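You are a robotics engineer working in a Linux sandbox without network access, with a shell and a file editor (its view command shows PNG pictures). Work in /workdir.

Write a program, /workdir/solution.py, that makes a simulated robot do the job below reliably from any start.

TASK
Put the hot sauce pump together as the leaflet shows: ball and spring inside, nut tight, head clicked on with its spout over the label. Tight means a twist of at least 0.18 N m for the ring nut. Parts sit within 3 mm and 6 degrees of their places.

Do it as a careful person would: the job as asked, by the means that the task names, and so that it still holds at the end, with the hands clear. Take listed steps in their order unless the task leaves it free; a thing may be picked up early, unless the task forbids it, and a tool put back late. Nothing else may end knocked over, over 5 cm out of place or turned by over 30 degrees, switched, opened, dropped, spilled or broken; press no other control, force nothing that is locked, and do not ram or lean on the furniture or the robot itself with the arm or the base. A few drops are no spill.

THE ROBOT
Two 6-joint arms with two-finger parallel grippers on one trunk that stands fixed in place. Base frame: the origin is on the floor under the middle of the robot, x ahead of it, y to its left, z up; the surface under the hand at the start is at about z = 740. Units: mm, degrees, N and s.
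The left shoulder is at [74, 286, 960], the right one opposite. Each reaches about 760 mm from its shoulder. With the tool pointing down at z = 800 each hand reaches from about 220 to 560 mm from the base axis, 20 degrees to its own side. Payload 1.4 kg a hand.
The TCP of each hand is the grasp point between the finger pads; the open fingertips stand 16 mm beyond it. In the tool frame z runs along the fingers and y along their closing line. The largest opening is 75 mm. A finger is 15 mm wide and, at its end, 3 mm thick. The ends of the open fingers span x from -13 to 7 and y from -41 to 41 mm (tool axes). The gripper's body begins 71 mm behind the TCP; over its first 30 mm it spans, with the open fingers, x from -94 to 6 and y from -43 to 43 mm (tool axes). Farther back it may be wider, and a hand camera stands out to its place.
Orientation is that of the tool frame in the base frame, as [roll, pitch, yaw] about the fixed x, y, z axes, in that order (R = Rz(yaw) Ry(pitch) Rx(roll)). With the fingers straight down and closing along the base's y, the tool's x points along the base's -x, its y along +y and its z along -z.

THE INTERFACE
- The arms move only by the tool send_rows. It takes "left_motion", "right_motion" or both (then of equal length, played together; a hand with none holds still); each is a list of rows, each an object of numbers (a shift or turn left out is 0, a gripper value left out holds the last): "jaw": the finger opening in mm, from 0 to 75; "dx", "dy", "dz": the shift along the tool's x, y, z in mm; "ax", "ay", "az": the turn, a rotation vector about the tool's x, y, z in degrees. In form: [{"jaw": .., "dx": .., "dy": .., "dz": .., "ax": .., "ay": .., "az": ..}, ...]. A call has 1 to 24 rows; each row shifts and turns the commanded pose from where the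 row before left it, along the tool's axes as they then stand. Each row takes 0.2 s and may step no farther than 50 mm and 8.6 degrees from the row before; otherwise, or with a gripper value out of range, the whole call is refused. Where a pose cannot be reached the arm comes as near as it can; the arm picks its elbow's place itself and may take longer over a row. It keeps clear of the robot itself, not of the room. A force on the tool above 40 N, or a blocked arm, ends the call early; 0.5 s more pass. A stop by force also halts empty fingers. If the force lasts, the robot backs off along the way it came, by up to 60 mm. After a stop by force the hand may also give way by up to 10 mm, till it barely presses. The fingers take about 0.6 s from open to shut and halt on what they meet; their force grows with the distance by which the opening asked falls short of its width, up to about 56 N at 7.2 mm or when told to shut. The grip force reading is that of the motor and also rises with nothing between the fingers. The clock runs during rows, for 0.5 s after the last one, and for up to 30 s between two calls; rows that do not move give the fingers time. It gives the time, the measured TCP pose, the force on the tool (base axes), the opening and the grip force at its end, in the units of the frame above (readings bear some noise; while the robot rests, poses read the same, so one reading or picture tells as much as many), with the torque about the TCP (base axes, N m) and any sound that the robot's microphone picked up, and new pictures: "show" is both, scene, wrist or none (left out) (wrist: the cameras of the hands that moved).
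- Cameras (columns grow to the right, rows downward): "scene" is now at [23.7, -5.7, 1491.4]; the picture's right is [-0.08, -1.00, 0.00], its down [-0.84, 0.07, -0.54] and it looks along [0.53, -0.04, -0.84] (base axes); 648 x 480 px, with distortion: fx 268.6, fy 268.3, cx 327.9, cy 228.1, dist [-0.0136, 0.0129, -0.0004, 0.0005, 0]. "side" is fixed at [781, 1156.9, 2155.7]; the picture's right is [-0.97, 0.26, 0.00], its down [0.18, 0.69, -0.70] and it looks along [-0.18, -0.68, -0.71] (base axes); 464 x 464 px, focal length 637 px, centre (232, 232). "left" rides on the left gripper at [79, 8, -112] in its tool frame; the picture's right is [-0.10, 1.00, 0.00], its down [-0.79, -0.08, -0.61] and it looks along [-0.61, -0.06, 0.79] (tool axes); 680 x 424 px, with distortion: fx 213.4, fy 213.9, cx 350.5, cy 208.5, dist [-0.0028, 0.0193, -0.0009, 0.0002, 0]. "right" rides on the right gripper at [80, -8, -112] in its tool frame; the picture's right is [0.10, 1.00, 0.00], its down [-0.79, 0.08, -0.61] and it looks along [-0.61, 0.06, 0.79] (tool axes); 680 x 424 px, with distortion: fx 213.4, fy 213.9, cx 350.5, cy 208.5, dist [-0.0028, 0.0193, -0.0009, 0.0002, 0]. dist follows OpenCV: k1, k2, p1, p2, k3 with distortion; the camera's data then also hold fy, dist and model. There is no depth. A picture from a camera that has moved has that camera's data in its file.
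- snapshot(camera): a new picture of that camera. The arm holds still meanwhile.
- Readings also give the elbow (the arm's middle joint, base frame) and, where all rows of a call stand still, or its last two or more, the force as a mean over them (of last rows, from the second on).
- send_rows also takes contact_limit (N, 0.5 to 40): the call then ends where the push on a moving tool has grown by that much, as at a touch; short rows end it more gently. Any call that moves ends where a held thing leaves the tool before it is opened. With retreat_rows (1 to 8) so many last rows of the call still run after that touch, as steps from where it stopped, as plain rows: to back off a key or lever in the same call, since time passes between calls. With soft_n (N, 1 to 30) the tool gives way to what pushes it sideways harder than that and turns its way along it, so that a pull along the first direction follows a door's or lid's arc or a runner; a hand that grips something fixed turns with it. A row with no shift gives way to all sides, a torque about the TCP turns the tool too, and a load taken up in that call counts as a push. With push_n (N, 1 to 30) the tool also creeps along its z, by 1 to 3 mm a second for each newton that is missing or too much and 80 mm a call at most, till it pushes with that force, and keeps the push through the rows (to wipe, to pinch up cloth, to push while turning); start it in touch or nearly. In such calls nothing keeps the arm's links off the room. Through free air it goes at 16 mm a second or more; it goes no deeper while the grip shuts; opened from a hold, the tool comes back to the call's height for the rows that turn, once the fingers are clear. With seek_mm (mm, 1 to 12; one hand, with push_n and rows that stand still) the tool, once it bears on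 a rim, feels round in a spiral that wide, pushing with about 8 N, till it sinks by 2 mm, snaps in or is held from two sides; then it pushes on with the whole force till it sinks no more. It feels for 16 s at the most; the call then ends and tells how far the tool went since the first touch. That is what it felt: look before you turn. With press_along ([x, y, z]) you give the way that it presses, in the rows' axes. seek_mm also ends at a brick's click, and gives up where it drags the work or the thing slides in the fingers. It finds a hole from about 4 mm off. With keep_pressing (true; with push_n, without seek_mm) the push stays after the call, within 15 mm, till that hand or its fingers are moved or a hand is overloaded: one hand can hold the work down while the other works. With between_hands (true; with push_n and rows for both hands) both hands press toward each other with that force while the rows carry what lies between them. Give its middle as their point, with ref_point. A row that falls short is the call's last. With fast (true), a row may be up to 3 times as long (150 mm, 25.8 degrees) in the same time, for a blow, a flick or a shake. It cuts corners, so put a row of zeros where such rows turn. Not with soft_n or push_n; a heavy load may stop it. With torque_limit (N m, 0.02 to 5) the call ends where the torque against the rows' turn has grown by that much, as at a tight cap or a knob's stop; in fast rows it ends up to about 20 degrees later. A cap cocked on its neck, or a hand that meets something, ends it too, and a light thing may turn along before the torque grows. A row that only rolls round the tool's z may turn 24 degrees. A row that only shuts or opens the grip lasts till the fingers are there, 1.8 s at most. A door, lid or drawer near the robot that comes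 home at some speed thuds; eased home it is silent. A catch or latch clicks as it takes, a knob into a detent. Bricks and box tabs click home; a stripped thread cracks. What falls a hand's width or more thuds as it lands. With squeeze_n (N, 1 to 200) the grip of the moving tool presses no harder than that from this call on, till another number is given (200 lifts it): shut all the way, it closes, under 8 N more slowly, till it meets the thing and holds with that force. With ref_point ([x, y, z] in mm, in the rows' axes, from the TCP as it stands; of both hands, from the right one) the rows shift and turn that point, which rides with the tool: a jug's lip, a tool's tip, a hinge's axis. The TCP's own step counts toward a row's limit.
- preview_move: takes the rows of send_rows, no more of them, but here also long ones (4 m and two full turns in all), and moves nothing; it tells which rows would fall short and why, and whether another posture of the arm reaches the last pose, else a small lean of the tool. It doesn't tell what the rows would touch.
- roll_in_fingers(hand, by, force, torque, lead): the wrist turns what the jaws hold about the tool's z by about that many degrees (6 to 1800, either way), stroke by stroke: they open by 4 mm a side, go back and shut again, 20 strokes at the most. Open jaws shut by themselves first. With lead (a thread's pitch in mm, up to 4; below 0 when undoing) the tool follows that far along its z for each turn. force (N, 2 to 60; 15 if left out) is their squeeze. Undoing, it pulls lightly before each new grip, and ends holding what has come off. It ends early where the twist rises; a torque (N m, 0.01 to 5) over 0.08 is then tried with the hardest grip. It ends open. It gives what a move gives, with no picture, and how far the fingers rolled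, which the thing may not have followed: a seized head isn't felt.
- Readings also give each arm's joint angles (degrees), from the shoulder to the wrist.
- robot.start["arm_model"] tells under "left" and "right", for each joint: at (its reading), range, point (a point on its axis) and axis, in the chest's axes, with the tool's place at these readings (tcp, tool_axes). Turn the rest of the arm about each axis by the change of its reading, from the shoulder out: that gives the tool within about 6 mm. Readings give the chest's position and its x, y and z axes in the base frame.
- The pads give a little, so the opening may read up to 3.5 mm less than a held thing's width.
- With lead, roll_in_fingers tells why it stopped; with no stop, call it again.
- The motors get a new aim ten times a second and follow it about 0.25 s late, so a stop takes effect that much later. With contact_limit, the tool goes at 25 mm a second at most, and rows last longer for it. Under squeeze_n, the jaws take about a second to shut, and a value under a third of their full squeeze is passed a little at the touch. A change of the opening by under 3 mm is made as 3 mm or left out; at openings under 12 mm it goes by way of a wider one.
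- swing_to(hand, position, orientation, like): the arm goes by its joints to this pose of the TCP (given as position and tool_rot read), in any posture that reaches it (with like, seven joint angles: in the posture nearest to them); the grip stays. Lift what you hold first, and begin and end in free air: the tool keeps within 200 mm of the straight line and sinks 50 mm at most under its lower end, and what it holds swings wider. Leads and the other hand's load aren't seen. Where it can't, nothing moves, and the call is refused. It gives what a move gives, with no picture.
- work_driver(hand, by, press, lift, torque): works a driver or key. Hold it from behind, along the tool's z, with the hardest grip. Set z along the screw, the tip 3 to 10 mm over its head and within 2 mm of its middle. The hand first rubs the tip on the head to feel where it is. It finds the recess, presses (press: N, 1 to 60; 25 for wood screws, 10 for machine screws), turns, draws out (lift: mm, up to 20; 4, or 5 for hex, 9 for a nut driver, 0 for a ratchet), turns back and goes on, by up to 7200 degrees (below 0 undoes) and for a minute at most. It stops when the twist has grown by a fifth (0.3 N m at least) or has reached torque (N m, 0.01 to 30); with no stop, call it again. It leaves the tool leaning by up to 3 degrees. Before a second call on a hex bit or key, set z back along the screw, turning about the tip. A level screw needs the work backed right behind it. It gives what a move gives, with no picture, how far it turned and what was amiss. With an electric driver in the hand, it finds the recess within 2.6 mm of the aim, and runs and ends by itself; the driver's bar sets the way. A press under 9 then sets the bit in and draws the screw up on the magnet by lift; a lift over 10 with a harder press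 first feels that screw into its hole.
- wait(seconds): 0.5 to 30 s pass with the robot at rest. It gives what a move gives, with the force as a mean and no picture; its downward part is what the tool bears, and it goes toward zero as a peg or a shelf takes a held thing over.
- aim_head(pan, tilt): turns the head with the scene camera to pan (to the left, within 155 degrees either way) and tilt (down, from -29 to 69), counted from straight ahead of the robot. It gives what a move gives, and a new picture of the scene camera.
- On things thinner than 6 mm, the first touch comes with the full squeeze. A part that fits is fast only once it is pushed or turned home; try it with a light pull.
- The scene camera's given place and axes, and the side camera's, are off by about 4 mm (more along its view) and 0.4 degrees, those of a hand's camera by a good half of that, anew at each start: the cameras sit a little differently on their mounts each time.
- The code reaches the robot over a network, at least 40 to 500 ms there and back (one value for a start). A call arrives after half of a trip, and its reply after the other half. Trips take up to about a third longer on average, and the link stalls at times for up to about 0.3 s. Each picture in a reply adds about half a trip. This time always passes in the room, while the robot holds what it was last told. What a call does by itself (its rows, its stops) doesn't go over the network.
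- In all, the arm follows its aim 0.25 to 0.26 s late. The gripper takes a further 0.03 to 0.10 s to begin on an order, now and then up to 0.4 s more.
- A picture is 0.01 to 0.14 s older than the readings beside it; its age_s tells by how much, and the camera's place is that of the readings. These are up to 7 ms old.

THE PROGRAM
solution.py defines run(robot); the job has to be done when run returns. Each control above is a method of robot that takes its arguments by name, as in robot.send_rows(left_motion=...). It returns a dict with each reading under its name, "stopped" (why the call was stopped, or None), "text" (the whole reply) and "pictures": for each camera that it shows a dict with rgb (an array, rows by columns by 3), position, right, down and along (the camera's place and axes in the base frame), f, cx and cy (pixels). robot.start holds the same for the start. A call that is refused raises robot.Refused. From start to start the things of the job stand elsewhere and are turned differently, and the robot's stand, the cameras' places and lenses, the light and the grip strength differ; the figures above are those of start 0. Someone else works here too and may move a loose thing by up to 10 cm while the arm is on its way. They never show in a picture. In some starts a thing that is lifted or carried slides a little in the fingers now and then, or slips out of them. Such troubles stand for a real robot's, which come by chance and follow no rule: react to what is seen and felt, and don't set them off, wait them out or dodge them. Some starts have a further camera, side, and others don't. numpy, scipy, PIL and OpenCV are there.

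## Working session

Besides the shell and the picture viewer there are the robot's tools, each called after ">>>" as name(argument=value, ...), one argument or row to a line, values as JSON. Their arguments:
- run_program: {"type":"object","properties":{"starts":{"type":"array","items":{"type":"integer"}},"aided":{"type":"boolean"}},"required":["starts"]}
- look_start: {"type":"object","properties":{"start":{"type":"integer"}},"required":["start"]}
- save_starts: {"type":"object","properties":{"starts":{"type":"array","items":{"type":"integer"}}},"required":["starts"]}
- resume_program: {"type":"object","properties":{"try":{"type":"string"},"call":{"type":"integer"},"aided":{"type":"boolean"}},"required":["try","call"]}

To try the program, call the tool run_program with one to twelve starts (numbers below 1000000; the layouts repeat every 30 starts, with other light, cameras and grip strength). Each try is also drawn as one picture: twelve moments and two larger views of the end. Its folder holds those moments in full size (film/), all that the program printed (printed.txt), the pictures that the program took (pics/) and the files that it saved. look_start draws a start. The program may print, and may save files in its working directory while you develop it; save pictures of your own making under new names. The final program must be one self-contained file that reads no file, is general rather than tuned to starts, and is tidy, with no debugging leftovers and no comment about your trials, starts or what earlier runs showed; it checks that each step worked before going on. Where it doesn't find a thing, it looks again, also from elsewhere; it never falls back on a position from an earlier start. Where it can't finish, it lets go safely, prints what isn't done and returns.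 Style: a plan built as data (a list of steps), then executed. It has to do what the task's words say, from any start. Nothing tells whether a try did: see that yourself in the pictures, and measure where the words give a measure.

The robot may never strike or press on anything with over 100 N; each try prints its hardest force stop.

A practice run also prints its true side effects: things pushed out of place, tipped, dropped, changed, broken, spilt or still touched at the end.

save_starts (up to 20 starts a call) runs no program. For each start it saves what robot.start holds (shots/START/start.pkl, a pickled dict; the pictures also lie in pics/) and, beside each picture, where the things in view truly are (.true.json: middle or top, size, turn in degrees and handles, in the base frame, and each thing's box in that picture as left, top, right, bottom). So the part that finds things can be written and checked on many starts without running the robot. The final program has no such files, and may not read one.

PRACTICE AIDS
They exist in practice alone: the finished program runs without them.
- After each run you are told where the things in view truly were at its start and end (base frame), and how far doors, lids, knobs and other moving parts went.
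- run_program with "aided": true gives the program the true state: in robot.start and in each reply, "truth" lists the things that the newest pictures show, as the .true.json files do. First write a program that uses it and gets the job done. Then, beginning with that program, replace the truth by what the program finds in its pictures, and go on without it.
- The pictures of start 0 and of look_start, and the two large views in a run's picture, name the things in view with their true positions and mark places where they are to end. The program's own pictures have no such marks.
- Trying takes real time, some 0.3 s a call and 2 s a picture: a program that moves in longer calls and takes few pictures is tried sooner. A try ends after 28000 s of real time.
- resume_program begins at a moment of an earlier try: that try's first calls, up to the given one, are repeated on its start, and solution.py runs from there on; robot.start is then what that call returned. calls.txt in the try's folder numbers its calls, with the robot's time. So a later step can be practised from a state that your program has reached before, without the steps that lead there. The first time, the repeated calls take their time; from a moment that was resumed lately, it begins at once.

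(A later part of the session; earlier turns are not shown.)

```bash
cd /workdir && cat src/l_handling.py src/m_assembly.py src/n_main.py
```

```text
# --------------------------------------------------------------------------- taking, carrying and putting down

IN_HAND = (0.8, 0.25, 0.8, 0.6, 1.5, 1.0)
PUT_DOWN = (3.0, 3.0, 0.15, 0.1, 0.1, 3.0)
PICK_TOLERANCE = (1.8, 2.5, 1.6)
JAR_FRICTION = 6.0


class Handler(Scout):
    def __init__(self, robot):
        super().__init__(robot)
        self.pinch = dict.fromkeys(HANDS)

    def expect(self, hand, name):
        """Make sure that the latest picture, or one from close by, shows a thing where it should be."""
        start = self.rig.target(hand)
        for shift in ((0, 0, 0), (12, 0, -10), (0, 10, -15)):
            if any(shift):
                self.settle(hand, start @ frame(shift), fade=6)
            if self.eyes.scores.get(name, 0) > GOOD_FIT:
                return
        if self.world.nodes[name].parent is None:
            self.lose(name)
        raise Trouble(f"the {name} is not where it was")

    def holds(self, hand):
        return self.pinch[hand] is not None and -5 < self.rig.width(hand) - self.pinch[hand].width < 3.5

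    def close_on(self, name, move):
        """Bring the open fingers round a thing, watching it, and shut them."""
        hand, rig, world = move.hand, self.rig, self.world

        def tool(back=0.0):
            return world.pose(name) @ move.grip @ frame(-back * Z)

        rig.set_jaw(hand, wide_opening(move.pinch))
        self.go_to(hand, tool(HOVER))
        self.expect(hand, name)
        self.settle(hand, tool(HOVER / 2), fade=10)
        self.expect(hand, name)
        for attempt in range(6):
            scores = self.settle(hand, tool(), shake=0.9)
            miss = carry(inverse(world.pose(hand)), tool()[:3, 3])
            self.note("pick miss", miss)
            if scores.get(name, 1) < 0.6 * GOOD_FIT:
                self.lose(name)
                raise Trouble(f"the {name} has moved")
            if (np.abs(miss) < np.multiply(PICK_TOLERANCE, 1 + 0.15 * attempt + (name == JAR))).all():
                break
        self.pinch[hand] = move.pinch
        rig.set_jaw(hand, 0, squeeze_n=move.pinch.squeeze)
        rig.hold(hand, 2)
        self.note("grip", rig.width(hand), rig.reply[hand + "_grip_force"])
        if not self.holds(hand):
            raise Trouble(f"the fingers did not close on the {name}")

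    def pick(self, name, move):
        hand, rig, world = move.hand, self.rig, self.world
        self.close_on(name, move)
        pose, tool = world.pose(name), world.pose(hand)
        off_middle = carry(inverse(tool) @ pose, move.pinch.height * Z)[1]
        world.put(name, moved(pose, -off_middle * tool[:3, 1]), IN_HAND, hand)
        self.settle(hand, moved(rig.target(hand), LIFT * Z), pace=5, fade=6)
        self.check_hold(hand, name)

    def check_hold(self, hand, name):
        if not self.holds(hand):
            raise Trouble(f"the {name} slipped out of the fingers")

    def inspect(self, hand, name):
        """Make sure that the latest picture, or another, shows how the held thing sits in the fingers."""
        self.check_hold(hand, name)
        if self.eyes.scores.get(name, 0) < GOOD_FIT and name != BALL:
            self.world.loosen(name, self.world.slack(name, 1.5))
            if self.eyes.look(hand).get(name, 0) < GOOD_FIT:
                raise Trouble(f"the {name} has slid in the fingers")

    def tool_for(self, hand, name, goal):
        """The tool pose that brings the held thing to the goal."""
        return goal @ inverse(self.world.nodes[name].pose)

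    def miss(self, name, goal):
        return gap(self.world.pose(name), goal)

    def withdraw(self, hand, distance=HOVER):
        """Draw the hand back along its fingers, or else straight up, and look."""
        start = self.rig.target(hand)
        ways = [start @ frame(-share * distance * Z) for share in (1, 0.6)] + [moved(start, 0.6 * distance * Z), start]
        pose = next(pose for pose in ways if room_in_joints(posture_for(hand, pose)) > 0 or pose is start)
        self.rig.trim[hand] = np.zeros(6)
        return self.settle(hand, pose, pace=5, fade=4, shake=0.8)

    def let_go(self, hand, name, pose, spread, parent=None):
        """Open the fingers, draw back, and tell whether the thing is seen at this pose."""
        opening = wide_opening(self.pinch[hand])
        self.rig.set_jaw(hand, min(self.pinch[hand].width + 8, opening))
        self.rig.set_jaw(hand, opening)
        self.pinch[hand] = None
        self.world.put(name, pose, spread, parent)
        return self.withdraw(hand).get(name, 0) > GOOD_FIT

    def set_down(self, hand, name, goal):
        def above(height):
            return moved(goal, height * Z)

        self.go_to(hand, self.tool_for(hand, name, above(LIFT - 5)))
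        self.check_hold(hand, name)
        self.settle(hand, self.tool_for(hand, name, above(7)), fade=10)
        for depth in (0.5, 2.5, 5, 8):
            self.rig.ease(hand, self.tool_for(hand, name, above(-depth)), pace=2, shake=0.7, fade=6, show="wrist")
            self.eyes.study(hand)
            self.note("set down", self.miss(name, goal))
            if self.miss(name, goal)[2] < 1:
                break
        if not self.let_go(hand, name, moved(goal, flat(self.miss(name, goal))), PUT_DOWN):
            self.expect(hand, name)

    def relay(self, name, hands, **options):
        """Stand a thing at a free place near these hands."""
        self.locate(name)
        move = self.planner.relay(name, hands, **options)
        if not move.hand:
            raise Trouble(f"neither hand can move the {name}")
        self.note("relay", name, move.hand, move.cost, move.goal()[:2, 3], angle_between(move.grip[:3, 2], -Z))
        self.pick(name, move)
        self.set_down(move.hand, name, move.goal())

    def drag_jar(self, end):
        """Slide the jar toward a place, as far as one grip on its wall takes it."""
        rig, world, move = self.rig, self.world, self.planner.best_drag(end)
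        if not move.hand:
            raise Trouble("neither hand can reach the jar")
        hand = move.hand
        self.note("drag", hand, move.cost, move.grip[:3, 3], angle_between(move.grip[:3, 2], -Z), move.goal()[:2, 3])
        self.close_on(JAR, move)
        start, grip = world.pose(hand), inverse(world.pose(hand)) @ world.pose(JAR)
        way = flat(move.goal()[:3, 3] - world.pose(JAR)[:3, 3])
        count, lag = math.ceil(norm(way) / 45), np.zeros(3)
        for share in np.minimum(np.arange(1, count + 2) / count, 1):
            pose = moved(start, share * way)
            force = JAR_FRICTION * unit(way) + 2 * Z + 0.2 * lag
            rig.ease(hand, pose, pace=5, shake=0.6, fade=2, force=force)
            world.put(JAR, on_table(world.pose(hand) @ grip), ON_TABLE)
            behind = flat(gap(pose, world.pose(hand)))
            self.note("dragged", gap(pose, world.pose(hand)), force, rig.reply[hand + "_wrist_force"])
            lag += behind
            if norm(behind) > 45 or norm(lag) > 80 or not self.holds(hand):
                break
        rig.goal[hand] = world.posture(hand)
        rig.ease(hand, rig.target(hand), fade=8)
        if not self.let_go(hand, JAR, on_table(world.pose(hand) @ grip), ON_TABLE):
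            self.expect(hand, JAR)

    def fetch_jar(self):
        """Bring the jar to where an arm can stand over it; parts in its way are stood aside first."""
        for _ in range(12):
            self.locate(JAR)
            pose = self.world.pose(JAR)
            stops, blocking = self.planner.jar_path()
            self.note("jar path", np.array(stops)[:, :2].tolist(), blocking)
            ahead = [stop for stop in stops if norm(stop - pose[:3, 3]) > 20]
            if not ahead:
                return
            if blocking:
                lane = [self.planner.obstacle(JAR, frame(place, pose[:3, :3]))
                        for a, b in zip(stops, stops[1:]) for place in np.linspace(a, b, int(norm(b - a) / 30) + 2)]
                self.relay(blocking[0], HANDS, reserved=lane)
            else:
                self.drag_jar(ahead[0])
        raise Trouble("the jar does not come within reach")

    def recover(self):
        """After trouble: put down what is still held, and take the hands out of the way."""
        for hand in HANDS:
            name = self.world.held_by(hand)
            self.rig.hold(hand)
            if name and self.holds(hand):
                self.rig.anchor(hand)
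                self.set_down(hand, name, self.planner.resting_place(hand, name))
            elif np.abs(self.rig.goal[hand] - PARKED).max() > 5:
                if name:
                    self.lose(name)
                if self.pinch[hand]:
                    self.rig.set_jaw(hand, max(wide_opening(self.pinch[hand]), self.rig.width(hand) + 8))
                self.pinch[hand] = None
                self.withdraw(hand)
                self.rig.anchor(hand)


# --------------------------------------------------------------------------- putting the pump together

STEEPEST = 20.0         # the tool's greatest tilt while it fits a part
FAINT = (BALL, SPRING)  # parts whose outline is lost against the barrel
BLOCKED = 5.2           # a part that stays this far above its aim rests on something
NUT_TORQUE = 0.25
NUT_PITCH = 3.0
NUT_HOME = (LID, 16.0)
SEATED = (0.8, 0.8, 2.5, 1.5, 1.5, 2.0)


@dataclass
class Fitting:
    """How a part goes to its place. Each level is a thing, and the height of the part's foot in that thing's frame."""
    part: str
    mouth: tuple        # the level at which it is lined up, just short of entering
    play: float         # how far off the axis it may be there
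    way: tuple          # the levels that it has to get down to
    further: tuple      # levels that it is taken to if it goes freely; it drops the rest of the way
    seat: tuple


class Worker(Handler):
    def level(self, level, axes=np.eye(3)):
        """The upright pose at a level, over or under the middle of that thing's top."""
        base, height = level
        top = KINDS[base].height
        return frame(carry(self.world.pose(base), top * Z) + (height - top) * Z, axes)

    def aims(self, name):
        """The ways in which a part may be turned at its place."""
        spins = np.arange(0, 360, KINDS[name].symmetry or 360)
        return [self.world.pose(JAR)[:3, :3] @ turn(spin * Z) for spin in spins]

    def fetch(self, fitting):
        """A move that takes a part to its place; where there is none, the part is first stood within easy reach."""
        name, last = fitting.part, (fitting.mouth, *fitting.way, *fitting.further)[-1]
        rise = self.level(fitting.mouth)[2, 3] - self.level(last)[2, 3] + 20
        goals = [self.level(last, axes) for axes in self.aims(name)]

        def direct(pose):
            return self.planner.best_move(name, pose, goals, rise, STEEPEST)

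        for _ in range(4):
            self.locate(name)
            move = direct(self.world.pose(name))
            if move.hand:
                return move
            hands = [hand for hand in HANDS if reach_to(hand, goals[0][:3, 3]) < 450]
            self.relay(name, hands or HANDS, onward=lambda pose: direct(pose).cost)
        raise Trouble(f"the {name} cannot be brought to the jar")

    def lower(self, hand, name, goal):
        """Ease the held part down to a pose; tells whether it got there."""
        self.rig.ease(hand, self.tool_for(hand, name, goal()), pace=1.5, shake=0.9, fade=6, show="wrist")
        self.eyes.study(hand, name if name in FAINT else None)
        self.check_hold(hand, name)
        self.note("lowered", self.miss(name, goal()))
        return self.miss(name, goal())[2] < BLOCKED

    def insert(self, fitting, move):
        """Line the held part up and lower it, trying again where it catches; gives its pose at any level."""
        hand, name, (base, mouth) = move.hand, fitting.part, fitting.mouth
        spin = turn_of(self.world.pose(JAR)[:3, :3].T @ move.goal()[:3, :3])[2]

        def goal(level):
            return self.level(level, self.world.pose(JAR)[:3, :3] @ turn(spin * Z))

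        def tool(above):
            return self.tool_for(hand, name, goal((base, mouth + above)))

        def hover(above, **options):
            self.settle(hand, tool(above), name if name in FAINT else None, **options)
            self.check_hold(hand, name)

        for _ in range(3):
            self.go_to(hand, self.planner.vantage(hand, name, tool(25)))
            self.inspect(hand, name)
            hover(20, pace=10, fade=8)
            for attempt in range(8):
                hover(0)
                miss = self.miss(name, goal(fitting.mouth))
                self.note("align", miss)
                if norm(miss[:2]) < fitting.play * (1 + 0.1 * attempt) and abs(miss[2]) < 3:
                    break
            if all(self.lower(hand, name, partial(goal, level)) for level in fitting.way):
                all(self.lower(hand, name, partial(goal, level)) for level in fitting.further)
                return goal
            hover(25, pace=3)
        raise Trouble(f"the {name} does not go in")

    def fit(self, fitting):
        name, world = fitting.part, self.world
        move = self.fetch(fitting)
        self.note("fit", name, move.hand, move.cost, angle_between(move.grip[:3, 2], -Z))
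        self.pick(name, move)
        goal = self.insert(fitting, move)
        if name == HEAD:
            self.press_head(move.hand, goal)
        seen = self.let_go(move.hand, name, goal(fitting.seat), SEATED, fitting.seat[0])
        self.note("seated", seen, self.miss(name, goal(fitting.seat)))
        if name in FAINT:
            world.forget(name)
        if name in (BARREL, BALL, SPRING):
            self.peer(move.hand)
            self.note("peered")

    def peer(self, hand):
        top = self.level((BARREL, 104))[:3, 3]
        axes = pointing(bearing(top - SHOULDER[hand]), -10)
        self.go_to(hand, frame(top + 135 * Z - axes @ self.world.nodes[camera_of(hand)].pose[:3, 3], axes))

    def tighten(self):
        rig, world = self.rig, self.world
        hand = min(HANDS, key=lambda hand: reach_to(hand, world.pose(NUT)[:3, 3]))
        axes = pointing(bearing(world.pose(NUT)[:3, 3] - SHOULDER[hand]), 0)

        def tool(above=0.0):
            return self.level((LID, world.nodes[NUT].pose[2, 3] + 21 + above), axes)

        rig.set_jaw(hand, OPEN)
        self.go_to(hand, tool(HOVER))
        stops = 0
        for _ in range(10):
            for _ in range(3):
                self.settle(hand, tool())
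                if norm(gap(world.pose(hand), tool())[:3]) < 2:
                    break
            reply = rig.take(rig.robot.roll_in_fingers(hand=hand, by=300, force=25, torque=NUT_TORQUE, lead=NUT_PITCH))
            rig.lose_aim(hand)
            rig.anchor(hand)
            height = max(world.nodes[NUT].pose[2, 3] - NUT_PITCH * reply["fingers rolled"] / 360, NUT_HOME[1])
            world.put(NUT, self.level((LID, height)), (0.3, 0.3, 1, 0.3, 0.3, 1), LID)
            self.eyes.look(hand)
            self.note("rolled", reply["fingers rolled"], height, world.nodes[NUT].pose[:3, 3], gap(world.pose(hand), tool()))
            stops = stops + 1 if "twist" in (reply["stopped"] or "") else 0
            if stops == 2:
                break
        self.settle(hand, tool())
        self.withdraw(hand)
        self.note("nut", world.nodes[NUT].pose[:3, 3])
        if stops < 2:
            raise Trouble("the nut does not tighten")

    def clear_hands(self):
        for hand in HANDS:
            self.park(hand)


# --------------------------------------------------------------------------- the job

ATTEMPTS = 6


@dataclass
class Step:
    what: str
    skill: callable
    fitting: Fitting = None


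def levels(base, *heights):
    return tuple((base, height) for height in heights)


PLAN = [
    Step("find the parts", Worker.survey),
    Step("bring the jar within reach", Worker.fetch_jar),
    Step("put the lid on the jar", Worker.fit,
         Fitting(LID, (JAR, 118), 1.0, levels(JAR, 104), (), (JAR, 105))),
    Step("put the barrel into the lid", Worker.fit,
         Fitting(BARREL, (LID, 35), 1.2, levels(LID, 22, 9, -3, -16), levels(LID, -35, -55), (LID, -71))),
    Step("drop the ball into the barrel", Worker.fit,
         Fitting(BALL, (BARREL, 108), 2.0, (), (), (BARREL, 11))),
    Step("put the spring into the barrel", Worker.fit,
         Fitting(SPRING, (BARREL, 109), 1.0, levels(BARREL, 96), levels(BARREL, 87), (BARREL, 31))),
    Step("put the plunger into the barrel", Worker.fit,
         Fitting(PLUNGER, (BARREL, 109), 0.7, levels(BARREL, 96, 84), levels(BARREL, 72), (BARREL, 71))),
    Step("set the ring nut on the neck", Worker.fit,
         Fitting(NUT, (PLUNGER, 86), 0.7, levels(PLUNGER, 70, 55) + levels(LID, 38, 23), (), (LID, 25))),
    Step("tighten the ring nut", Worker.tighten),
    Step("put the portion collar over the rod", Worker.fit,
         Fitting(COLLAR, (PLUNGER, 86), 0.8, levels(PLUNGER, 73), levels(LID, 56, 43), (LID, 37))),
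    Step("click the head on, spout over the label", Worker.fit,
         Fitting(HEAD, (PLUNGER, 86), 0.6, levels(PLUNGER, 77), (), (PLUNGER, 66))),
    Step("take the hands away", Worker.clear_hands),
]


def carry_out(worker, step, troubles):
    """Try a step until it works, recovering in between; tells whether it did."""
    for _ in range(ATTEMPTS):
        try:
            worker.recover() if worker.troubled else None
            worker.troubled = False
            step.skill(worker, step.fitting) if step.fitting else step.skill(worker)
            return True
        except troubles as trouble:
            worker.troubled = True
            print(f"{step.what}: {trouble}")
    return False


def run(robot):
    worker, troubles = Worker(robot), (Trouble, robot.Refused)
    worker.troubled = False
    for index, step in enumerate(PLAN):
        if not carry_out(worker, step, troubles):
            print("Not done: " + "; ".join(step.what for step in PLAN[index:-1]) + ".")
            carry_out(worker, PLAN[-1], troubles)
            return
    print("The pump is together.")
```

```bash
cd /workdir && cat dev/hook.py dev/d1.py dev/h1.py dev/fd.py dev/fall.sh dev/ed.py dev/lg.sh dev/pall.sh dev/pd.py; ls runs
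```

```text
# ======================= development hooks
import sys, os, pickle, time, traceback
np.set_printoptions(precision=2, suppress=True, linewidth=170)
NAME={'steel sauce jar':JAR,'pump lid':LID,'pump barrel':BARREL,'valve ball':BALL,'pump spring':SPRING,'pump plunger':PLUNGER,'ring nut':NUT,'portion collar':COLLAR,'spout head':HEAD,'drying board':BOARD,'pump leaflet':LEAFLET}
def tpose(t):
    T=frame([*t['centre'][:2],t['foot_top_z'][0]],turn(Z*t['yaw']))
    if t['name']=='pump leaflet': return T@frame([0,-96.5,0])
    return T@frame([0,42.5,0]) if t['name']=='spout head' else T
import types
_m=sys.modules['sol']=types.ModuleType('sol')
for _k,_v in list(globals().items()):
    if isinstance(_v,type) and _v.__module__==__name__: _v.__module__='sol'; setattr(_m,_k,_v)
class Dev: n=0; calls=0; truth={}; log=[]; fits={}; worker=None; keep=True
class Proxy:
    def __init__(s,r): s._r=r; s.start=r.start; s.Refused=r.Refused; s.upd(r.start)
    def upd(s,x):
        for t in x.get('truth',[]) or []: Dev.truth[NAME.get(t['name'],t['name'])]=t
    def __getattr__(s,k):
        f=getattr(s._r,k)
        def g(**a):
            Dev.calls+=1; x=f(**a); s.upd(x)
            import re
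            m=re.findall(r'(?im)^.*(?:sound|heard|click|thud|crack).*$',x.get('text',''))
            if m: print('   SOUND',m)
            if x.get('stopped'): print('   STOPPED',k,x['stopped'])
            return x
        return g
def tt(*names): return ' | '.join('%s %s z%s yaw%s tilt%s'%(n,[int(c) for c in Dev.truth[n]['centre'][:2]],[int(c) for c in Dev.truth[n]['foot_top_z']],Dev.truth[n]['yaw'],Dev.truth[n]['tilt']) for n in names if n in Dev.truth)
def _note(self,*a): print('  [%d %.0fs]'%(Dev.calls,self.rig.reply['clock']),*a); sys.stdout.flush()
Scout.note=_note
_fit=World.fit
def _f(self,view,hand,name,shape=None,slack=None):
    f=_fit(self,view,hand,name,shape,slack)
    if slack is None: Dev.fits[name]=f
    elif name in Dev.fits and f.score>max(Dev.fits[name].score+.07,.5): print('      shifted',name,'%.2f->%.2f'%(Dev.fits[name].score,f.score),gap(f.pose,Dev.fits[name].pose)); Dev.fits[name]=f
    return f
World.fit=_f
_study=Eyes.study
def _s(self,hand,*a,**k):
    Dev.fits={}; Dev.n+=1
    if Dev.keep: pickle.dump((hand,{k:v for k,v in self.rig.reply.items() if k!='pictures'}|{'pictures':{hand:self.rig.reply['pictures'][hand]}},self.world),open('w%03d.pkl'%Dev.n,'wb'))
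    r=_study(self,hand,*a,**k); v=self.view
    im=cv2.resize((255*(v.colour[:,:,::-1]/255.)**.75).astype(np.uint8),None,fx=2,fy=2,interpolation=cv2.INTER_CUBIC)
    for n,f in Dev.fits.items():
        if f.edges is None: continue
        for p in f.edges.pixels*2+.5: cv2.circle(im,tuple((p*8).astype(int)),7,(0,255,0) if f.score>GOOD_FIT else (255,0,255),-1,cv2.LINE_AA,3)
    cv2.imwrite('o%03d.jpg'%Dev.n,im[::-1,::-1],[1,88])
    print('    pic',Dev.n,hand[0],' '.join('%s %.2f'%x for x in self.scores.items())); return r
Eyes.study=_s
def _bare(v):
    v=copy.copy(v); v.__dict__={k:x for k,x in v.__dict__.items() if k in ('focal','centre','lens','free')}; return v
def ckpt(w,tag):
    r=w.rig.robot; w.rig.robot=None; v=w.eyes.view; w.eyes.view=None; ov=w.eyes.open_view; w.eyes.open_view={h:_bare(x) for h,x in ov.items()}
    pickle.dump(w,open('ck_%s.pkl'%tag,'wb')); w.rig.robot=r; w.eyes.view=v; w.eyes.open_view=ov; print('CKPT',tag,'call',Dev.calls); sys.stdout.flush()
def restore(robot,path):
    w=pickle.load(open(path,'rb')); w.rig.robot=robot; return w
def begin(robot):
    sys.stdout=open('out.txt','w',buffering=1); return Proxy(robot)
def from_truth(w):
    for n,t in Dev.truth.items():
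        if n in KINDS and n not in w.world.known(): w.world.put(n,tpose(t),ON_TABLE)
_sag=Rig.learn_sag
def _ls(self,hand):
    0 and print('      sag goal',self.goal[hand].round(0),'short',self.goal[hand]-self.world.joints[hand]-self.world.error[hand][:6],'trim',self.trim[hand]); _sag(self,hand)
Rig.learn_sag=_ls
def refresh(w):
    w.rig.hold('right',show='both')
    for n in w.world.known():
        if w.world.nodes[n].parent is None and n in Dev.truth and norm(tpose(Dev.truth[n])[:2,3]-w.world.pose(n)[:2,3])>25: print('MOVED',n); w.world.put(n,tpose(Dev.truth[n]),ON_TABLE)


_carry_out=carry_out
def carry_out(worker,step,troubles):
    print('=====',step.what); t=time.process_time(); r=_carry_out(worker,step,troubles)
    n=step.fitting.part if step.fitting else JAR
    print('  TRUTH',tt(*(KINDS if step is PLAN[0] else dict.fromkeys([n,JAR,PLUNGER if n in (NUT,COLLAR,HEAD) else n,NUT if 'nut' in step.what else n]))),'cpu %.0f'%(time.process_time()-t))
    if step is PLAN[0]: print('  FOUND',' | '.join('%s %s'%(k,worker.world.pose(k)[:3,3].round()) for k in worker.world.known()))
    ckpt(worker,str(PLAN.index(step))); return r
for _c,_k,_i in ((Handler,'pick',0),(Handler,'set_down',1),(Handler,'drag_jar',None)):
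    def _w(f=getattr(_c,_k),k=_k,i=_i):
        def g(self,*a,**kw):
            try: return f(self,*a,**kw)
            finally: print('   after',k,tt(JAR if i is None else a[i]))
        return g
    setattr(_c,_k,_w())
def _rep(self,n,g,t): print('    find',n,' '.join('[%s %.2f %.2f%s]'%(x[1].pose(n)[:2,3].round(),x[2],x[0],'L'*int(is_lying(x[1].pose(n)))) for x in t))
Finder.report=_rep
_run=run
def run(robot):
    robot=begin(robot)
    try: _run(robot)
    except Exception: traceback.print_exc(file=sys.stdout)
def press_head(w,h,goal):
    rig,world=w.rig,w.world; n=HEAD; print(tt(n,PLUNGER)); ckpt(w,'headon')
    for F in (2,4,7,10,14,18,22,26,30,34):
        T=w.tool_for(h,n,goal((LID,w.miss(n,goal((LID,0)))[2]-2)))
        r=rig.ease(h,T,shake=.8,fade=6,force=-F*Z,show='wrist'); w.eyes.study(h)
        w.note('F',F,r[h+'_wrist_force'],w.miss(n,goal((LID,0))),tt(n,PLUNGER))
        if 'click' in r['text']: print(r['text']); break
    ckpt(w,'pressed')
    rig.ease(h,w.tool_for(h,n,goal((LID,66))),pace=2,show='wrist'); w.eyes.study(h); print(tt(n,PLUNGER))
Worker.press_head=press_head
exec(open('/workdir/dev/base.py').read())
class FakeRobot:
    Refused=Exception
    def __init__(s,st): s.start=st
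def truth_of(s):
    log,tr=survey_of(s); return log,{NAME.get(k,k):v for k,v in tr.items()}
def aligned(W,tr):
    ns=[n for n in (LID,BOARD,JAR,NUT,HEAD,COLLAR) if n in W.known() and n in tr and norm(W.pose(n)[:2,3]-tpose(tr[n])[:2,3])<40]
    a=np.array([W.pose(n)[:3,3] for n in ns]); b=np.array([tpose(tr[n])[:3,3] for n in ns]); p,q=a-a.mean(0),b-b.mean(0)
    R=turn(Z*math.degrees(math.atan2(np.cross(p,q)[:,2].sum(),(p*q).sum()))); return frame(b.mean(0)-R@a.mean(0),R)
def err(W,n,t,A):
    T=A@W.pose(n); 
    if t['tilt']: return carry(T,Z*KINDS[n].height/2)[:2]-t['centre'][:2],angle_between(T[:3,2],Z)-t['tilt']
    g=gap(T,tpose(t)); return g[:3],(wrap(g[5],KINDS[n].symmetry) if KINDS[n].symmetry else angle_between(T[:3,2],Z))
def load(s):
    if ':' in str(s):
        P=[pickle.load(open('%s/w%03d.pkl'%(rundir(s),n),'rb')) for n in range(1,13)]; tr={}
        for h,rep,_ in P: tr.update({NAME.get(t['name'],t['name']):t for t in rep.get('truth',[])})
        w=Worker.__new__(Worker); w.world=P[0][2]; w.rig=Rig.__new__(Rig); w.rig.world=w.world; e=w.eyes=Eyes.__new__(Eyes); e.rig,e.world,e.finger_fits,e.open_view=w.rig,w.world,dict.fromkeys(HANDS,0),{}
        w.planner=Planner(w.world); log=[None]+[p[:2] for p in P]
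    else: log,tr=truth_of(int(s)); w=Worker(FakeRobot(log[0]))
    shots=[]
    for h,r in log[1:]:
        w.rig.take(r); shots.append(Shot(h,w.world.joints[h],w.eyes.develop(h)))
    return w,shots,tr
if __name__=='__main__':
  V=[a[1:] for a in sys.argv if a[0]=='-']
  for s in [a for a in sys.argv[1:] if a[0]!='-']:
    w,shots,tr=load(s); F=Finder(w.world); t0=time.time(); rep={}
    def report(n,g,t):
        A=aligned(w.world,tr) if len(w.world.known())>2 else np.eye(4)
        rep[n]=' '.join('[%s%.2f %.2f%s]'%('*' if n in tr and norm(carry(A@x[1].pose(n),Z*KINDS[n].height/2)[:2]-(tr[n]['centre'][:2] if n!=HEAD else tpose(tr[n])[:2,3]))<20 else '',x[2],x[0],'L'*int(is_lying(x[1].pose(n)))) for x in t)
    F.report=report; ts={}
    for n in KINDS: t=time.time(); F.find(n,shots); ts[n]=time.time()-t
    A=aligned(w.world,tr)
    for n in KINDS:
        if n not in tr: continue
        if n in w.world.known():
            e,a=err(w.world,n,tr[n],A); bad=norm(e)>(7 if n!=LEAFLET else 25) or abs(a)>6
        else: e,a,bad='NOT FOUND',0,True
        if bad or n in V or 'v' in V: print(s,'!!' if bad else '  ',n,np.round(e) if bad and n in w.world.known() else e if bad else '','%.1f'%a if bad else '',rep.get(n,''),flush=True)
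    v=F.label_vote(shots)*(1 if abs(wrap(gap(w.world.pose(JAR),tpose(tr[JAR]))[5]))<90 else -1)
    if v<.15: print(s,'   label vote %.2f'%v)
cd /workdir; S=${S:-"0 1 2 3 4 5 6 7 8 9 10 11 12 13 14 15 020:4 020:0"}; echo $S | tr ' ' '\n' | OMP_NUM_THREADS=1 xargs -P2 -I{} python dev/fd.py {} "$@" > v/f.txt 2>&1; sort -s -k1,1V v/f.txt | cut -c1-${W:-170}
import os; os.chdir('/workdir')
def sub(path,a,b):
    import glob
    path=glob.glob('src/%s*'%path)[0] if len(path)==1 else path
    s=open(path).read(); assert s.count(a)==1,(path,s.count(a),a); open(path,'w').write(s.replace(a,b))
def cut(path,a,b,new):
    import glob
    path=glob.glob('src/%s*'%path)[0] if len(path)==1 else path
    s=open(path).read(); i=s.index(a); j=s.index(b,i) if b else len(s); open(path,'w').write(s[:i]+new+s[j:])
# lg.sh run start [from-regex] [to-regex]
f=$(ls -d /workdir/runs/$1_start$2)/out.txt
sed -n "/${3:-.}/,/${4:-ZZZZ}/p" $f | sed -E 's/  +/ /g; s/\[ /[/g' | grep -v '^CKPT' | cut -c1-${W:-200}
export OMP_NUM_THREADS=1 OPENBLAS_NUM_THREADS=1; timeout 550 python /workdir/dev/pl.py "$@" 2>&1 | sed -E 's/\.0+[0-9]?\b//g; s/  */ /g; s/ right/ R/g; s/ left/ L/g' | grep -v '\] \[\]$' | awk '/== start/{printf "\n"} {printf "%s |",$0}' | sed -E 's/ fit [a-z]+ [LR] [0-9]+ [0-9]+;//g; s/jar path/P/g; s/\.[0-9]+//g' | cut -c1-700
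import sys; A=sys.argv[1:]; sys.argv=['x']
exec(open('/workdir/dev/pl.py').read())
s=int(A[0]); name=A[1]
w=Dry(FakeRobot(pickle.load(open('/workdir/shots/%d/start.pkl'%s,'rb'))))
for n,t in layout(s).items(): w.world.put(n,tp(t,n),ON_TABLE); print(n,t['centre'],t['yaw'],t['tilt'],t['size'])
P=w.planner; pose=w.world.pose(name); k=KINDS[name]; pinch=k.side_pinch if is_lying(pose) else k.pinch; G=grips_for(pinch) if name!=JAR else rim_grips()
for h in HANDS:
    T=pose@G; q=posture_for(h,T); room=room_in_joints(q); sp=hand_spheres(wide_opening(pinch)); sp[sp[:,2]>5,3]-=4
    c=P.costs(h,T,LIFT,wide_opening(pinch),P.obstacles(name)+[P.obstacle(name)])
    ok=(room>0)&(np.abs(T[...,2,1])<.1)&(T[...,2,2]<0)
    for idx in map(tuple,np.argwhere(ok)):
        cl={n:round(float(P.clearance(h,q[idx][None],sp,[P.obstacle(n)] if n else [])[0])) for n in [None]+w.world.standing()}
        if cl[None]>-5: print(h,(HEADINGS[idx[0]],TILTS[idx[1]]) if name!=JAR else (G[idx][:2,3].round(),round(angle_between(G[idx][:3,2],-Z))),'room %.0f cost %.0f'%(room[idx],c[idx]),{n:v for n,v in cl.items() if v<cl[None] or n is None})
002_start1
004_start1
005_start1
006_start1
007_start2
007_start4
008_start4
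009_start2
010_start4
011_start4
012_start4
013_start4
014_start4
015_start0
015_start1
015_start2
015_start3
016_start15
017_start10
017_start11
017_start12
017_start13
017_start14
017_start15
017_start4
017_start5
017_start6
017_start7
017_start8
017_start9
018_start4
019_start0
019_start4
020_start0
020_start4
021_start0
022_start0
023_start0
024_start0
```

```bash
cd /workdir && cp -r src bak/03 && cat dev/x2.py | head -80; cat dev/x1.py | head -60; bash dev/lg.sh 020 0 | grep -v '^ pic' | cut -c1-190 | head -150
```

```text
def run(robot):
    robot=begin(robot)
    try: explore(robot)
    except Exception: traceback.print_exc(file=sys.stdout)
def explore(robot):
    w=restore(robot,'/workdir/runs/020_start0/ck_headon.pkl'); world,rig=w.world,w.rig; h='left'
    w.eyes.look(h); print(tt(HEAD,PLUNGER,LID))
    down=world.pose(h)[:3,:3].T@-Z
    r=rig.take(robot.send_rows(left_motion=[{'dz':0.0}]*3,push_n=25,seek_mm=6,press_along=down.tolist(),show='wrist')); print(r['text']); print({k:v for k,v in r.items() if k not in('pictures','text','truth')})
    w.eyes.study(h); print(tt(HEAD,PLUNGER,LID),carry(inverse(world.pose(LID)),world.pose(HEAD)[:3,3]))
    rig.lose_aim(h); rig.anchor(h); print('anchored',tt(HEAD,PLUNGER,LID))
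    T=world.pose(h)
    for F in (6,10,14,18,22,26,30,34,37):
        T=moved(T,(world.pose(h)[2,3]-T[2,3])*Z)
        r=rig.ease(h,T,shake=.8,fade=6,force=-F*Z,show='wrist'); w.eyes.study(h)
        w.note('F',F,r[h+'_wrist_force'],gap(world.pose(h),T),carry(inverse(world.pose(LID)),world.pose(HEAD)[:3,3]),tt(HEAD,PLUNGER))
        if 'click' in r['text']: print(r['text']); print({k:v for k,v in r.items() if k not in('pictures','text','truth')}); break
    T=moved(T,(world.pose(h)[2,3]-T[2,3])*Z)
    for F in (0,-3,-6):
        r=rig.ease(h,T,shake=.8,fade=6,force=-F*Z,show='wrist'); w.eyes.study(h)
        w.note('F',F,r[h+'_wrist_force'],gap(world.pose(h),T),carry(inverse(world.pose(LID)),world.pose(HEAD)[:3,3]),tt(HEAD,PLUNGER,LID))
    rig.ease(h,T,shake=.8,fade=6)
    w.let_go(h,HEAD,world.pose(HEAD),SEATED,LID); print(tt(HEAD,PLUNGER,LID,COLLAR),carry(inverse(world.pose(LID)),world.pose(HEAD)[:3,3]))
def run(robot):
    robot=begin(robot)
    try: explore(robot)
    except Exception: traceback.print_exc(file=sys.stdout)
def cam_pose_search(w,hand,target,direction,dist,avoid):
    best=(-1e9,None); C=w.world.nodes[camera_of(hand)].pose
    for off in (0,10,20,30,-10,-20):
      for side in (0,-20,20,-35,35):
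        for roll in range(0,360,15):
            R=swing_onto(Z,direction)@turn(roll*Z)@turn(off*Y)@turn(side*X)
            T=frame(target-dist*direction-R@C[:3,3],R); q=posture_for(hand,T); r=room_in_joints(q)
            if r<4: continue
            c,rad=arm_spheres(hand,q,hand_spheres(75))
            room=(np.linalg.norm(c[:,None]-avoid[None,:,:3],axis=-1)-rad[:,None]-avoid[None,:,3]).min()
            room=min(room,(c[:,2]-rad).min()-TABLE-100,(PLATFORM.distance(c)-rad).min())
            if not w.eyes.open_view[hand].shows(carry(inverse(T@C),target[None]+15*spokes(6))).all(): continue
            s=min(r,15)+min(room,35)-abs(side)/10
            if room>25 and s>best[0]: best=(s,q)
    return best[1]
def explore(robot):
    w=Worker(robot); w.survey(); world,rig=w.world,w.rig
    m=w.planner.best_move(HEAD,world.pose(HEAD),[frame((330,100,900),turn(-90*Z))],steepest=20); print(m.hand,m.cost); h=m.hand; o=other_hand(h)
    w.pick(HEAD,m); held=world.nodes[HEAD].pose; k=0
    for tilt in (0,45):
        best=(-1e9,)
        for yaw in range(0,360,15):
            for pos in ((330,120,960),(380,120,960),(330,150,940),(400,140,950)):
                G=frame(pos,turn(tilt*X*(1 if h=='left' else -1))@turn(yaw*Z)); q=posture_for(h,G@inverse(held)); r=room_in_joints(q)
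                if r>5 and r-60*abs((G[:3,1])[1])>best[0]: best=(r-60*abs(G[1,1]),q,G)
        print(best[0]); w.park(o); w.travel(h,best[1]); rig.anchor(h); w.settle(h,tool_pose(h,best[1]))
        G=world.pose(HEAD); c,rad=arm_spheres(h,world.posture(h),np.r_[hand_spheres(38),thing_spheres(HEAD,held)]); avoid=np.c_[c,rad]
        dirs=[unit(np.cross(G[:3,2],np.cross(toward(a)-Z*.5,G[:3,2]))) for a in (60,90,120)] if tilt else [toward(a)-t*Z for a in (60,90,120) for t in (0,.3)]
        for d in dirs:
            d=unit(d); q=cam_pose_search(w,o,carry(G,14*Z),d,115,avoid)
            if q is None: print('none'); continue
            far=cam_pose_search(w,o,carry(G,0*Z),d,220,avoid)
            P=tool_pose(o,q); back=posture_for(o,moved(P,-90*d))
            if room_in_joints(back)>0: w.travel(o,back)
            rig.play(o,spaced(o,[rig.goal[o],q])); w.settle(o,P); k+=1; print('shot',Dev.n,tilt,d)
            if room_in_joints(back)>0: rig.play(o,spaced(o,[rig.goal[o],back]))
    w.park(o)
===== find the parts
 find lid [[537. 101.] 0.58 0.63] [[550. 123.] 0.45 0.22] [[538. 114.] 0.42 0.27] [[562. 120.] 0.41 0.27]
 find board [[517. -308.] 0.75 0.39] [[517. -309.] 0.75 0.54] [[517. -327.] 0.55 0.16] [[517. -327.] 0.54 0.13]
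 find jar [[444. -112.] 0.63 0.64]
 [22 57s] label vote -0.5064938908921711
 find nut [[299. -341.] 0.69 0.68]
 find head [[469. 219.] 0.72 0.70]
 find collar [[351. 35.] 0.70 0.57] [[339. 38.] 0.68 0.37L] [[355. 32.] 0.68 0.33L] [[347. 40.] 0.65 0.35L]
 find barrel [[647. -205.] 0.50 0.65] [[613. -365.] 0.40 0.19L] [[715. -52.] 0.39 0.20L] [[518. -323.] 0.39 0.16L]
 find plunger [[653. -86.] 0.57 0.59] [[538. -327.] 0.39 0.26] [[675. -684.] 0.45 0.23L] [[685. -620.] 0.43 0.27L] [[642. -93.] 0.43 0.28L]
 find spring [[541. -327.] 0.67 0.50] [[531. -327.] 0.70 0.36L] [[571. -327.] 0.70 0.36L] [[531. -330.] 0.64 0.29L]
 find ball [[623. -362.] 0.84 0.47]
 TRUTH lid [542, 109] z[740, 770] yaw-93.0 tilt0 | board [536, -291] z[740, 784] yaw-99.0 tilt0 | jar [456, -98] z[740, 853] yaw-112.0 tilt0 | nut [320, -330] z[740, 761] yaw137.0 tilt0 | he
 FOUND lid [536. 96. 740.] | board [518. -307. 740.] | jar [443. -110. 740.] | leaflet [775. -105. 740.] | nut [299. -342. 740.] | head [469. 219. 740.] | collar [350. 36. 740.] | barrel [64
===== bring the jar within reach
 [22 57s] jar path [[443.2437547716677, -110.150993197116], [308.2437547716677, -65.150993197116]] []
 [22 57s] drag right 4.1697277027647575 [12.03 -73.5 110. ] 0.0 [308.24 -65.15]
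 [28 91s] pick miss [-1.92 -0.41 -1.2 ]
 [30 95s] grip 3.8 55.7
 [31 98s] dragged [-11.27 -0.03 -0.45 0.23 2.03 -1.26] [-5.7 1.87 2. ] [9.6, -0.2, -0.9]
 [32 101s] dragged [-4.81 0.75 -0.87 -0.12 0.44 0.73] [-7.96 1.87 2. ] [10.6, 0.8, 0.7]
 [33 104s] dragged [-1.16 0.51 -1.52 0.02 -0.32 1.24] [-8.92 2.01 2. ] [12.0, -1.6, -0.1]
 [34 107s] dragged [0.09 -0.03 -1.99 -0.03 -0.46 0.84] [-9.15 2.12 2. ] [9.9, -0.5, -0.5]
 [35 109s] dragged [-0.05 0.04 -1.99 -0.03 -0.46 0.64] [-9.13 2.11 2. ] [9.4, -1.0, -0.2]
 after drag_jar jar [324, -63] z[740, 853] yaw-113.0 tilt0
 [39 119s] jar path [[311.69159995431005, -69.70316208715677], [311.69159995431005, -69.70316208715677]] []
 TRUTH jar [324, -63] z[740, 853] yaw-113.0 tilt0 cpu 2
===== put the lid on the jar
 [39 119s] fit lid left 16.963459191442993 20.0
 [47 146s] pick miss [-0.96 -0.95 -1.09]
 [49 149s] grip 40.9 55.7
 after pick lid [539, 109] z[769, 802] yaw-94.0 tilt1
 [55 171s] align [-2.09 1.29 -6.37 0.71 0.55 -0.15]
 [56 176s] align [-1.45 1.78 -2.11 0.34 0.22 0.08]
 [57 180s] align [-0.25 0.54 0.73 0.09 0.01 -0.02]
 [58 185s] lowered [-1.44 -0.29 3.08 -0.15 -0.05 -0.22]
 [61 192s] seated True [-0.6 0. 1.32 0.06 0.37 -0.11]
 TRUTH lid [324, -63] z[845, 875] yaw-113.0 tilt0 | jar [324, -63] z[740, 853] yaw-113.0 tilt0 cpu 2
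===== put the barrel into the lid
 [61 192s] relay barrel right 33.068564127263784 [370. -240.] 38.0
 [69 220s] pick miss [-2.52 0.49 -0.89]
 [70 224s] pick miss [-2.23 -0.4 -0.75]
 [71 229s] pick miss [-1.71 0.27 -0.3 ]
 [73 233s] grip 37.8 33.6
 after pick barrel [661, -186] z[779, 883] yaw-21.0 tilt0
 [79 252s] set down [0.03 0.51 0.25 -0.13 -0.03 0.04]
 after set_down barrel [379, -228] z[740, 844] yaw-19.0 tilt0
 [82 260s] fit barrel right 14.510792561887767 10.0
 [88 278s] pick miss [-0.32 -0.34 -1.39]
 [90 282s] grip 37.8 33.7
 after pick barrel [378, -228] z[776, 880] yaw-19.0 tilt0
 [96 302s] align [-1.36 -1. -1.22 -0.28 0.2 -0.24]
 [97 307s] align [-1.03 -0.84 -1.47 -0.12 0.24 -0.14]
 [98 311s] align [-0.18 -0.26 -0.76 -0.01 0.03 -0.14]
 [99 316s] lowered [-0.36 -0.39 -0.65 0.08 -0.01 0.04]
 [100 320s] lowered [0.22 0.03 -0.12 0.02 0.02 0.04]
 [101 324s] lowered [0.98 0.58 -0.29 -0.16 0.13 0.25]
 [102 329s] lowered [0.55 1.33 -0.13 0.29 -0.15 -0.12]
 [103 334s] lowered [0.34 1.23 -1.41 0.35 -0.08 0.09]
 [104 340s] lowered [1.01 1.53 1.32 0.46 -0.34 0.14]
 [107 347s] seated True [-0.01 0.1 1.81 0.28 -0.6 -0. ]
 [110 354s] peered
 TRUTH barrel [324, -63] z[774, 878] yaw9.0 tilt0 | jar [324, -63] z[740, 853] yaw-113.0 tilt0 cpu 8
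===== drop the ball into the barrel
 [110 354s] fit ball right 23.26230765888466 20.0
 [117 380s] pick miss [5.5 0.62 4.85]
 [118 384s] pick miss [2.14 -3.06 2.63]
 [119 389s] pick miss [-3.67 -3.65 -1.4 ]
 [120 393s] pick miss [-2.68 -3.57 -2.73]
 [121 398s] pick miss [0.24 -3.1 0.06]
 after pick ball [645, -344] z[740, 754] yaw-3.0 tilt0
drop the ball into the barrel: the ball has moved
 find ball [[626. -365.] 0.86 0.50]
 [131 424s] fit ball right 27.49391787475121 20.0
 [137 443s] pick miss [-1.86 -2.52 -2.85]
 [138 447s] pick miss [1.75 -3.8 2.99]
 after pick ball [645, -344] z[740, 754] yaw-3.0 tilt0
drop the ball into the barrel: the ball has moved
 find ball [[626. -364.] 0.84 0.48]
 [148 473s] fit ball right 26.62295677801067 20.0
 [154 492s] pick miss [-0.7 -3.37 0.37]
 [155 497s] pick miss [2.49 -3.35 2.08]
 [156 501s] pick miss [-3.65 -0.22 -1.04]
 [157 506s] pick miss [-4.29 -3.19 -2.17]
 after pick ball [645, -344] z[740, 754] yaw-3.0 tilt0
drop the ball into the barrel: the ball has moved
 find ball [[625. -364.] 0.84 0.41]
 shifted jar 0.38->0.68 [-3.25 3.25 -2.35 0.02 -0.2 -0.37]
 find ball [[624. -365.] 0.80 0.40]
drop the ball into the barrel: the ball is nowhere to be seen
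 find ball [[629. -365.] 0.87 0.49]
 [195 611s] fit ball right 29.75786384465518 20.0
 shifted ball 0.37->0.56 [3.61 -0.71 -0.69 0.02 0.01 0.08]
 [201 632s] pick miss [-1.74 -1.11 5.57]
 [202 637s] pick miss [-3.19 -1.58 4.99]
 [203 642s] pick miss [0.06 -0.42 3.7 ]
 [204 646s] pick miss [0.44 -0.96 1.48]
 [206 652s] grip 12.6 17.9
 after pick ball [646, -345] z[773, 793] yaw-2.0 tilt22
 [213 681s] align [0.31 0.04 0.15 0.18 0.04 -0.03]
 SOUND ['heard: thud']
 [216 688s] seated False [0.02 0. 0. -0.01 -0.01 0. ]
 [219 698s] peered
 TRUTH ball [323, -63] z[783, 803] yaw-95.0 tilt23 | jar [324, -63] z[740, 853] yaw-113.0 tilt0 cpu 20
===== put the spring into the barrel
 [219 698s] fit spring right 13.40918120943708 9.999999999999998
 [225 718s] pick miss [1.99 -1.92 2.39]
 [226 722s] pick miss [0.52 -1.85 -0.74]
 [228 726s] grip 23.1 26.6
 after pick spring [553, -310] z[782, 823] yaw-128.0 tilt1
 shifted spring 0.49->0.61 [-0.37 1.05 2.36 -4.66 -0.19 -0.75]
 [234 750s] align [0.32 0.04 0.38 -0.02 -0.04 -0.22]
 [235 754s] lowered [0.96 0.68 0.81 0.19 0.01 0.02]
 [236 759s] lowered [1.41 1.31 0.74 0.28 -0.19 0.05]
 [239 766s] seated False [-0.02 -0.01 0. -0.01 0.01 -0.01]
 [242 772s] peered
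 TRUTH spring [324, -63] z[805, 845] yaw-95.0 tilt0 | jar [324, -63] z[740, 853] yaw-113.0 tilt0 cpu 2
===== put the plunger into the barrel
 [242 772s] relay plunger right 33.0411687453212 [400. -210.] 45.0
 [248 793s] pick miss [3.71 0.14 2.14]
 [249 797s] pick miss [3.94 0.21 1.67]
 [250 802s] pick miss [4.78 0.01 0.9 ]
 [251 806s] pick miss [-0.13 -0.21 0.12]
 [253 810s] grip 12.9 33.6
 after pick plunger [658, -72] z[763, 845] yaw-119.0 tilt2
 shifted jar 0.57->0.69 [2.36 1.11 2.22 -0.13 2.41 -0.32]
 [259 830s] set down [1.02 0.24 0.63 -0.1 -0.44 0.2 ]
 after set_down plunger [414, -197] z[740, 821] yaw-124.0 tilt0
 [262 838s] fit plunger right 12.482484785392202 10.0
 shifted lid 0.00->0.70 [-3.16 -2.97 -2.53 -0.22 -2.05 0.98]
 [268 856s] pick miss [-1.09 -0.3 -1.81]
 [269 861s] pick miss [-0.26 0.23 -1.87]
 [270 865s] pick miss [0.37 -0.24 0.42]
 [272 869s] grip 12.9 33.9
 after pick plunger [413, -197] z[774, 855] yaw-124.0 tilt0
 [278 891s] align [-0.46 -0.62 0.96 0.22 0.05 -0.3 ]
 [279 895s] align [-0.42 -0.84 -1.5 -0.02 0. 0.03]
 [280 900s] align [0.12 -0.54 0.92 -0.11 0.12 -0.14]
 [281 904s] lowered [-0.07 -0.22 -0.43 -0.3 0.17 -0.02]
 [282 908s] lowered [0.51 -0.11 -0.58 -0.42 0.13 0.11]
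 [283 913s] lowered [-0.35 -0.29 -0.42 -0.19 0.34 0.35]
 [286 920s] seated True [-0.1 0.39 -0.03 0.81 -0.2 0.11]
 TRUTH plunger [324, -64] z[845, 926] yaw-97.0 tilt0 | jar [324, -63] z[740, 853] yaw-113.0 tilt0 cpu 6
===== set the ring nut on the neck
 [286 920s] fit nut right 14.981746590899116 10.0
 [292 941s] pick miss [-0.97 -1.25 -0.11]
 [294 944s] grip 48.6 43.2
 after pick nut [320, -331] z[774, 795] yaw137.0 tilt0
 [300 966s] align [-0.76 -1.21 -1.9 -0.27 0.29 -0.12]
 [301 970s] align [-0.71 -1.01 -1.67 -0.1 0.08 -0.03]
```

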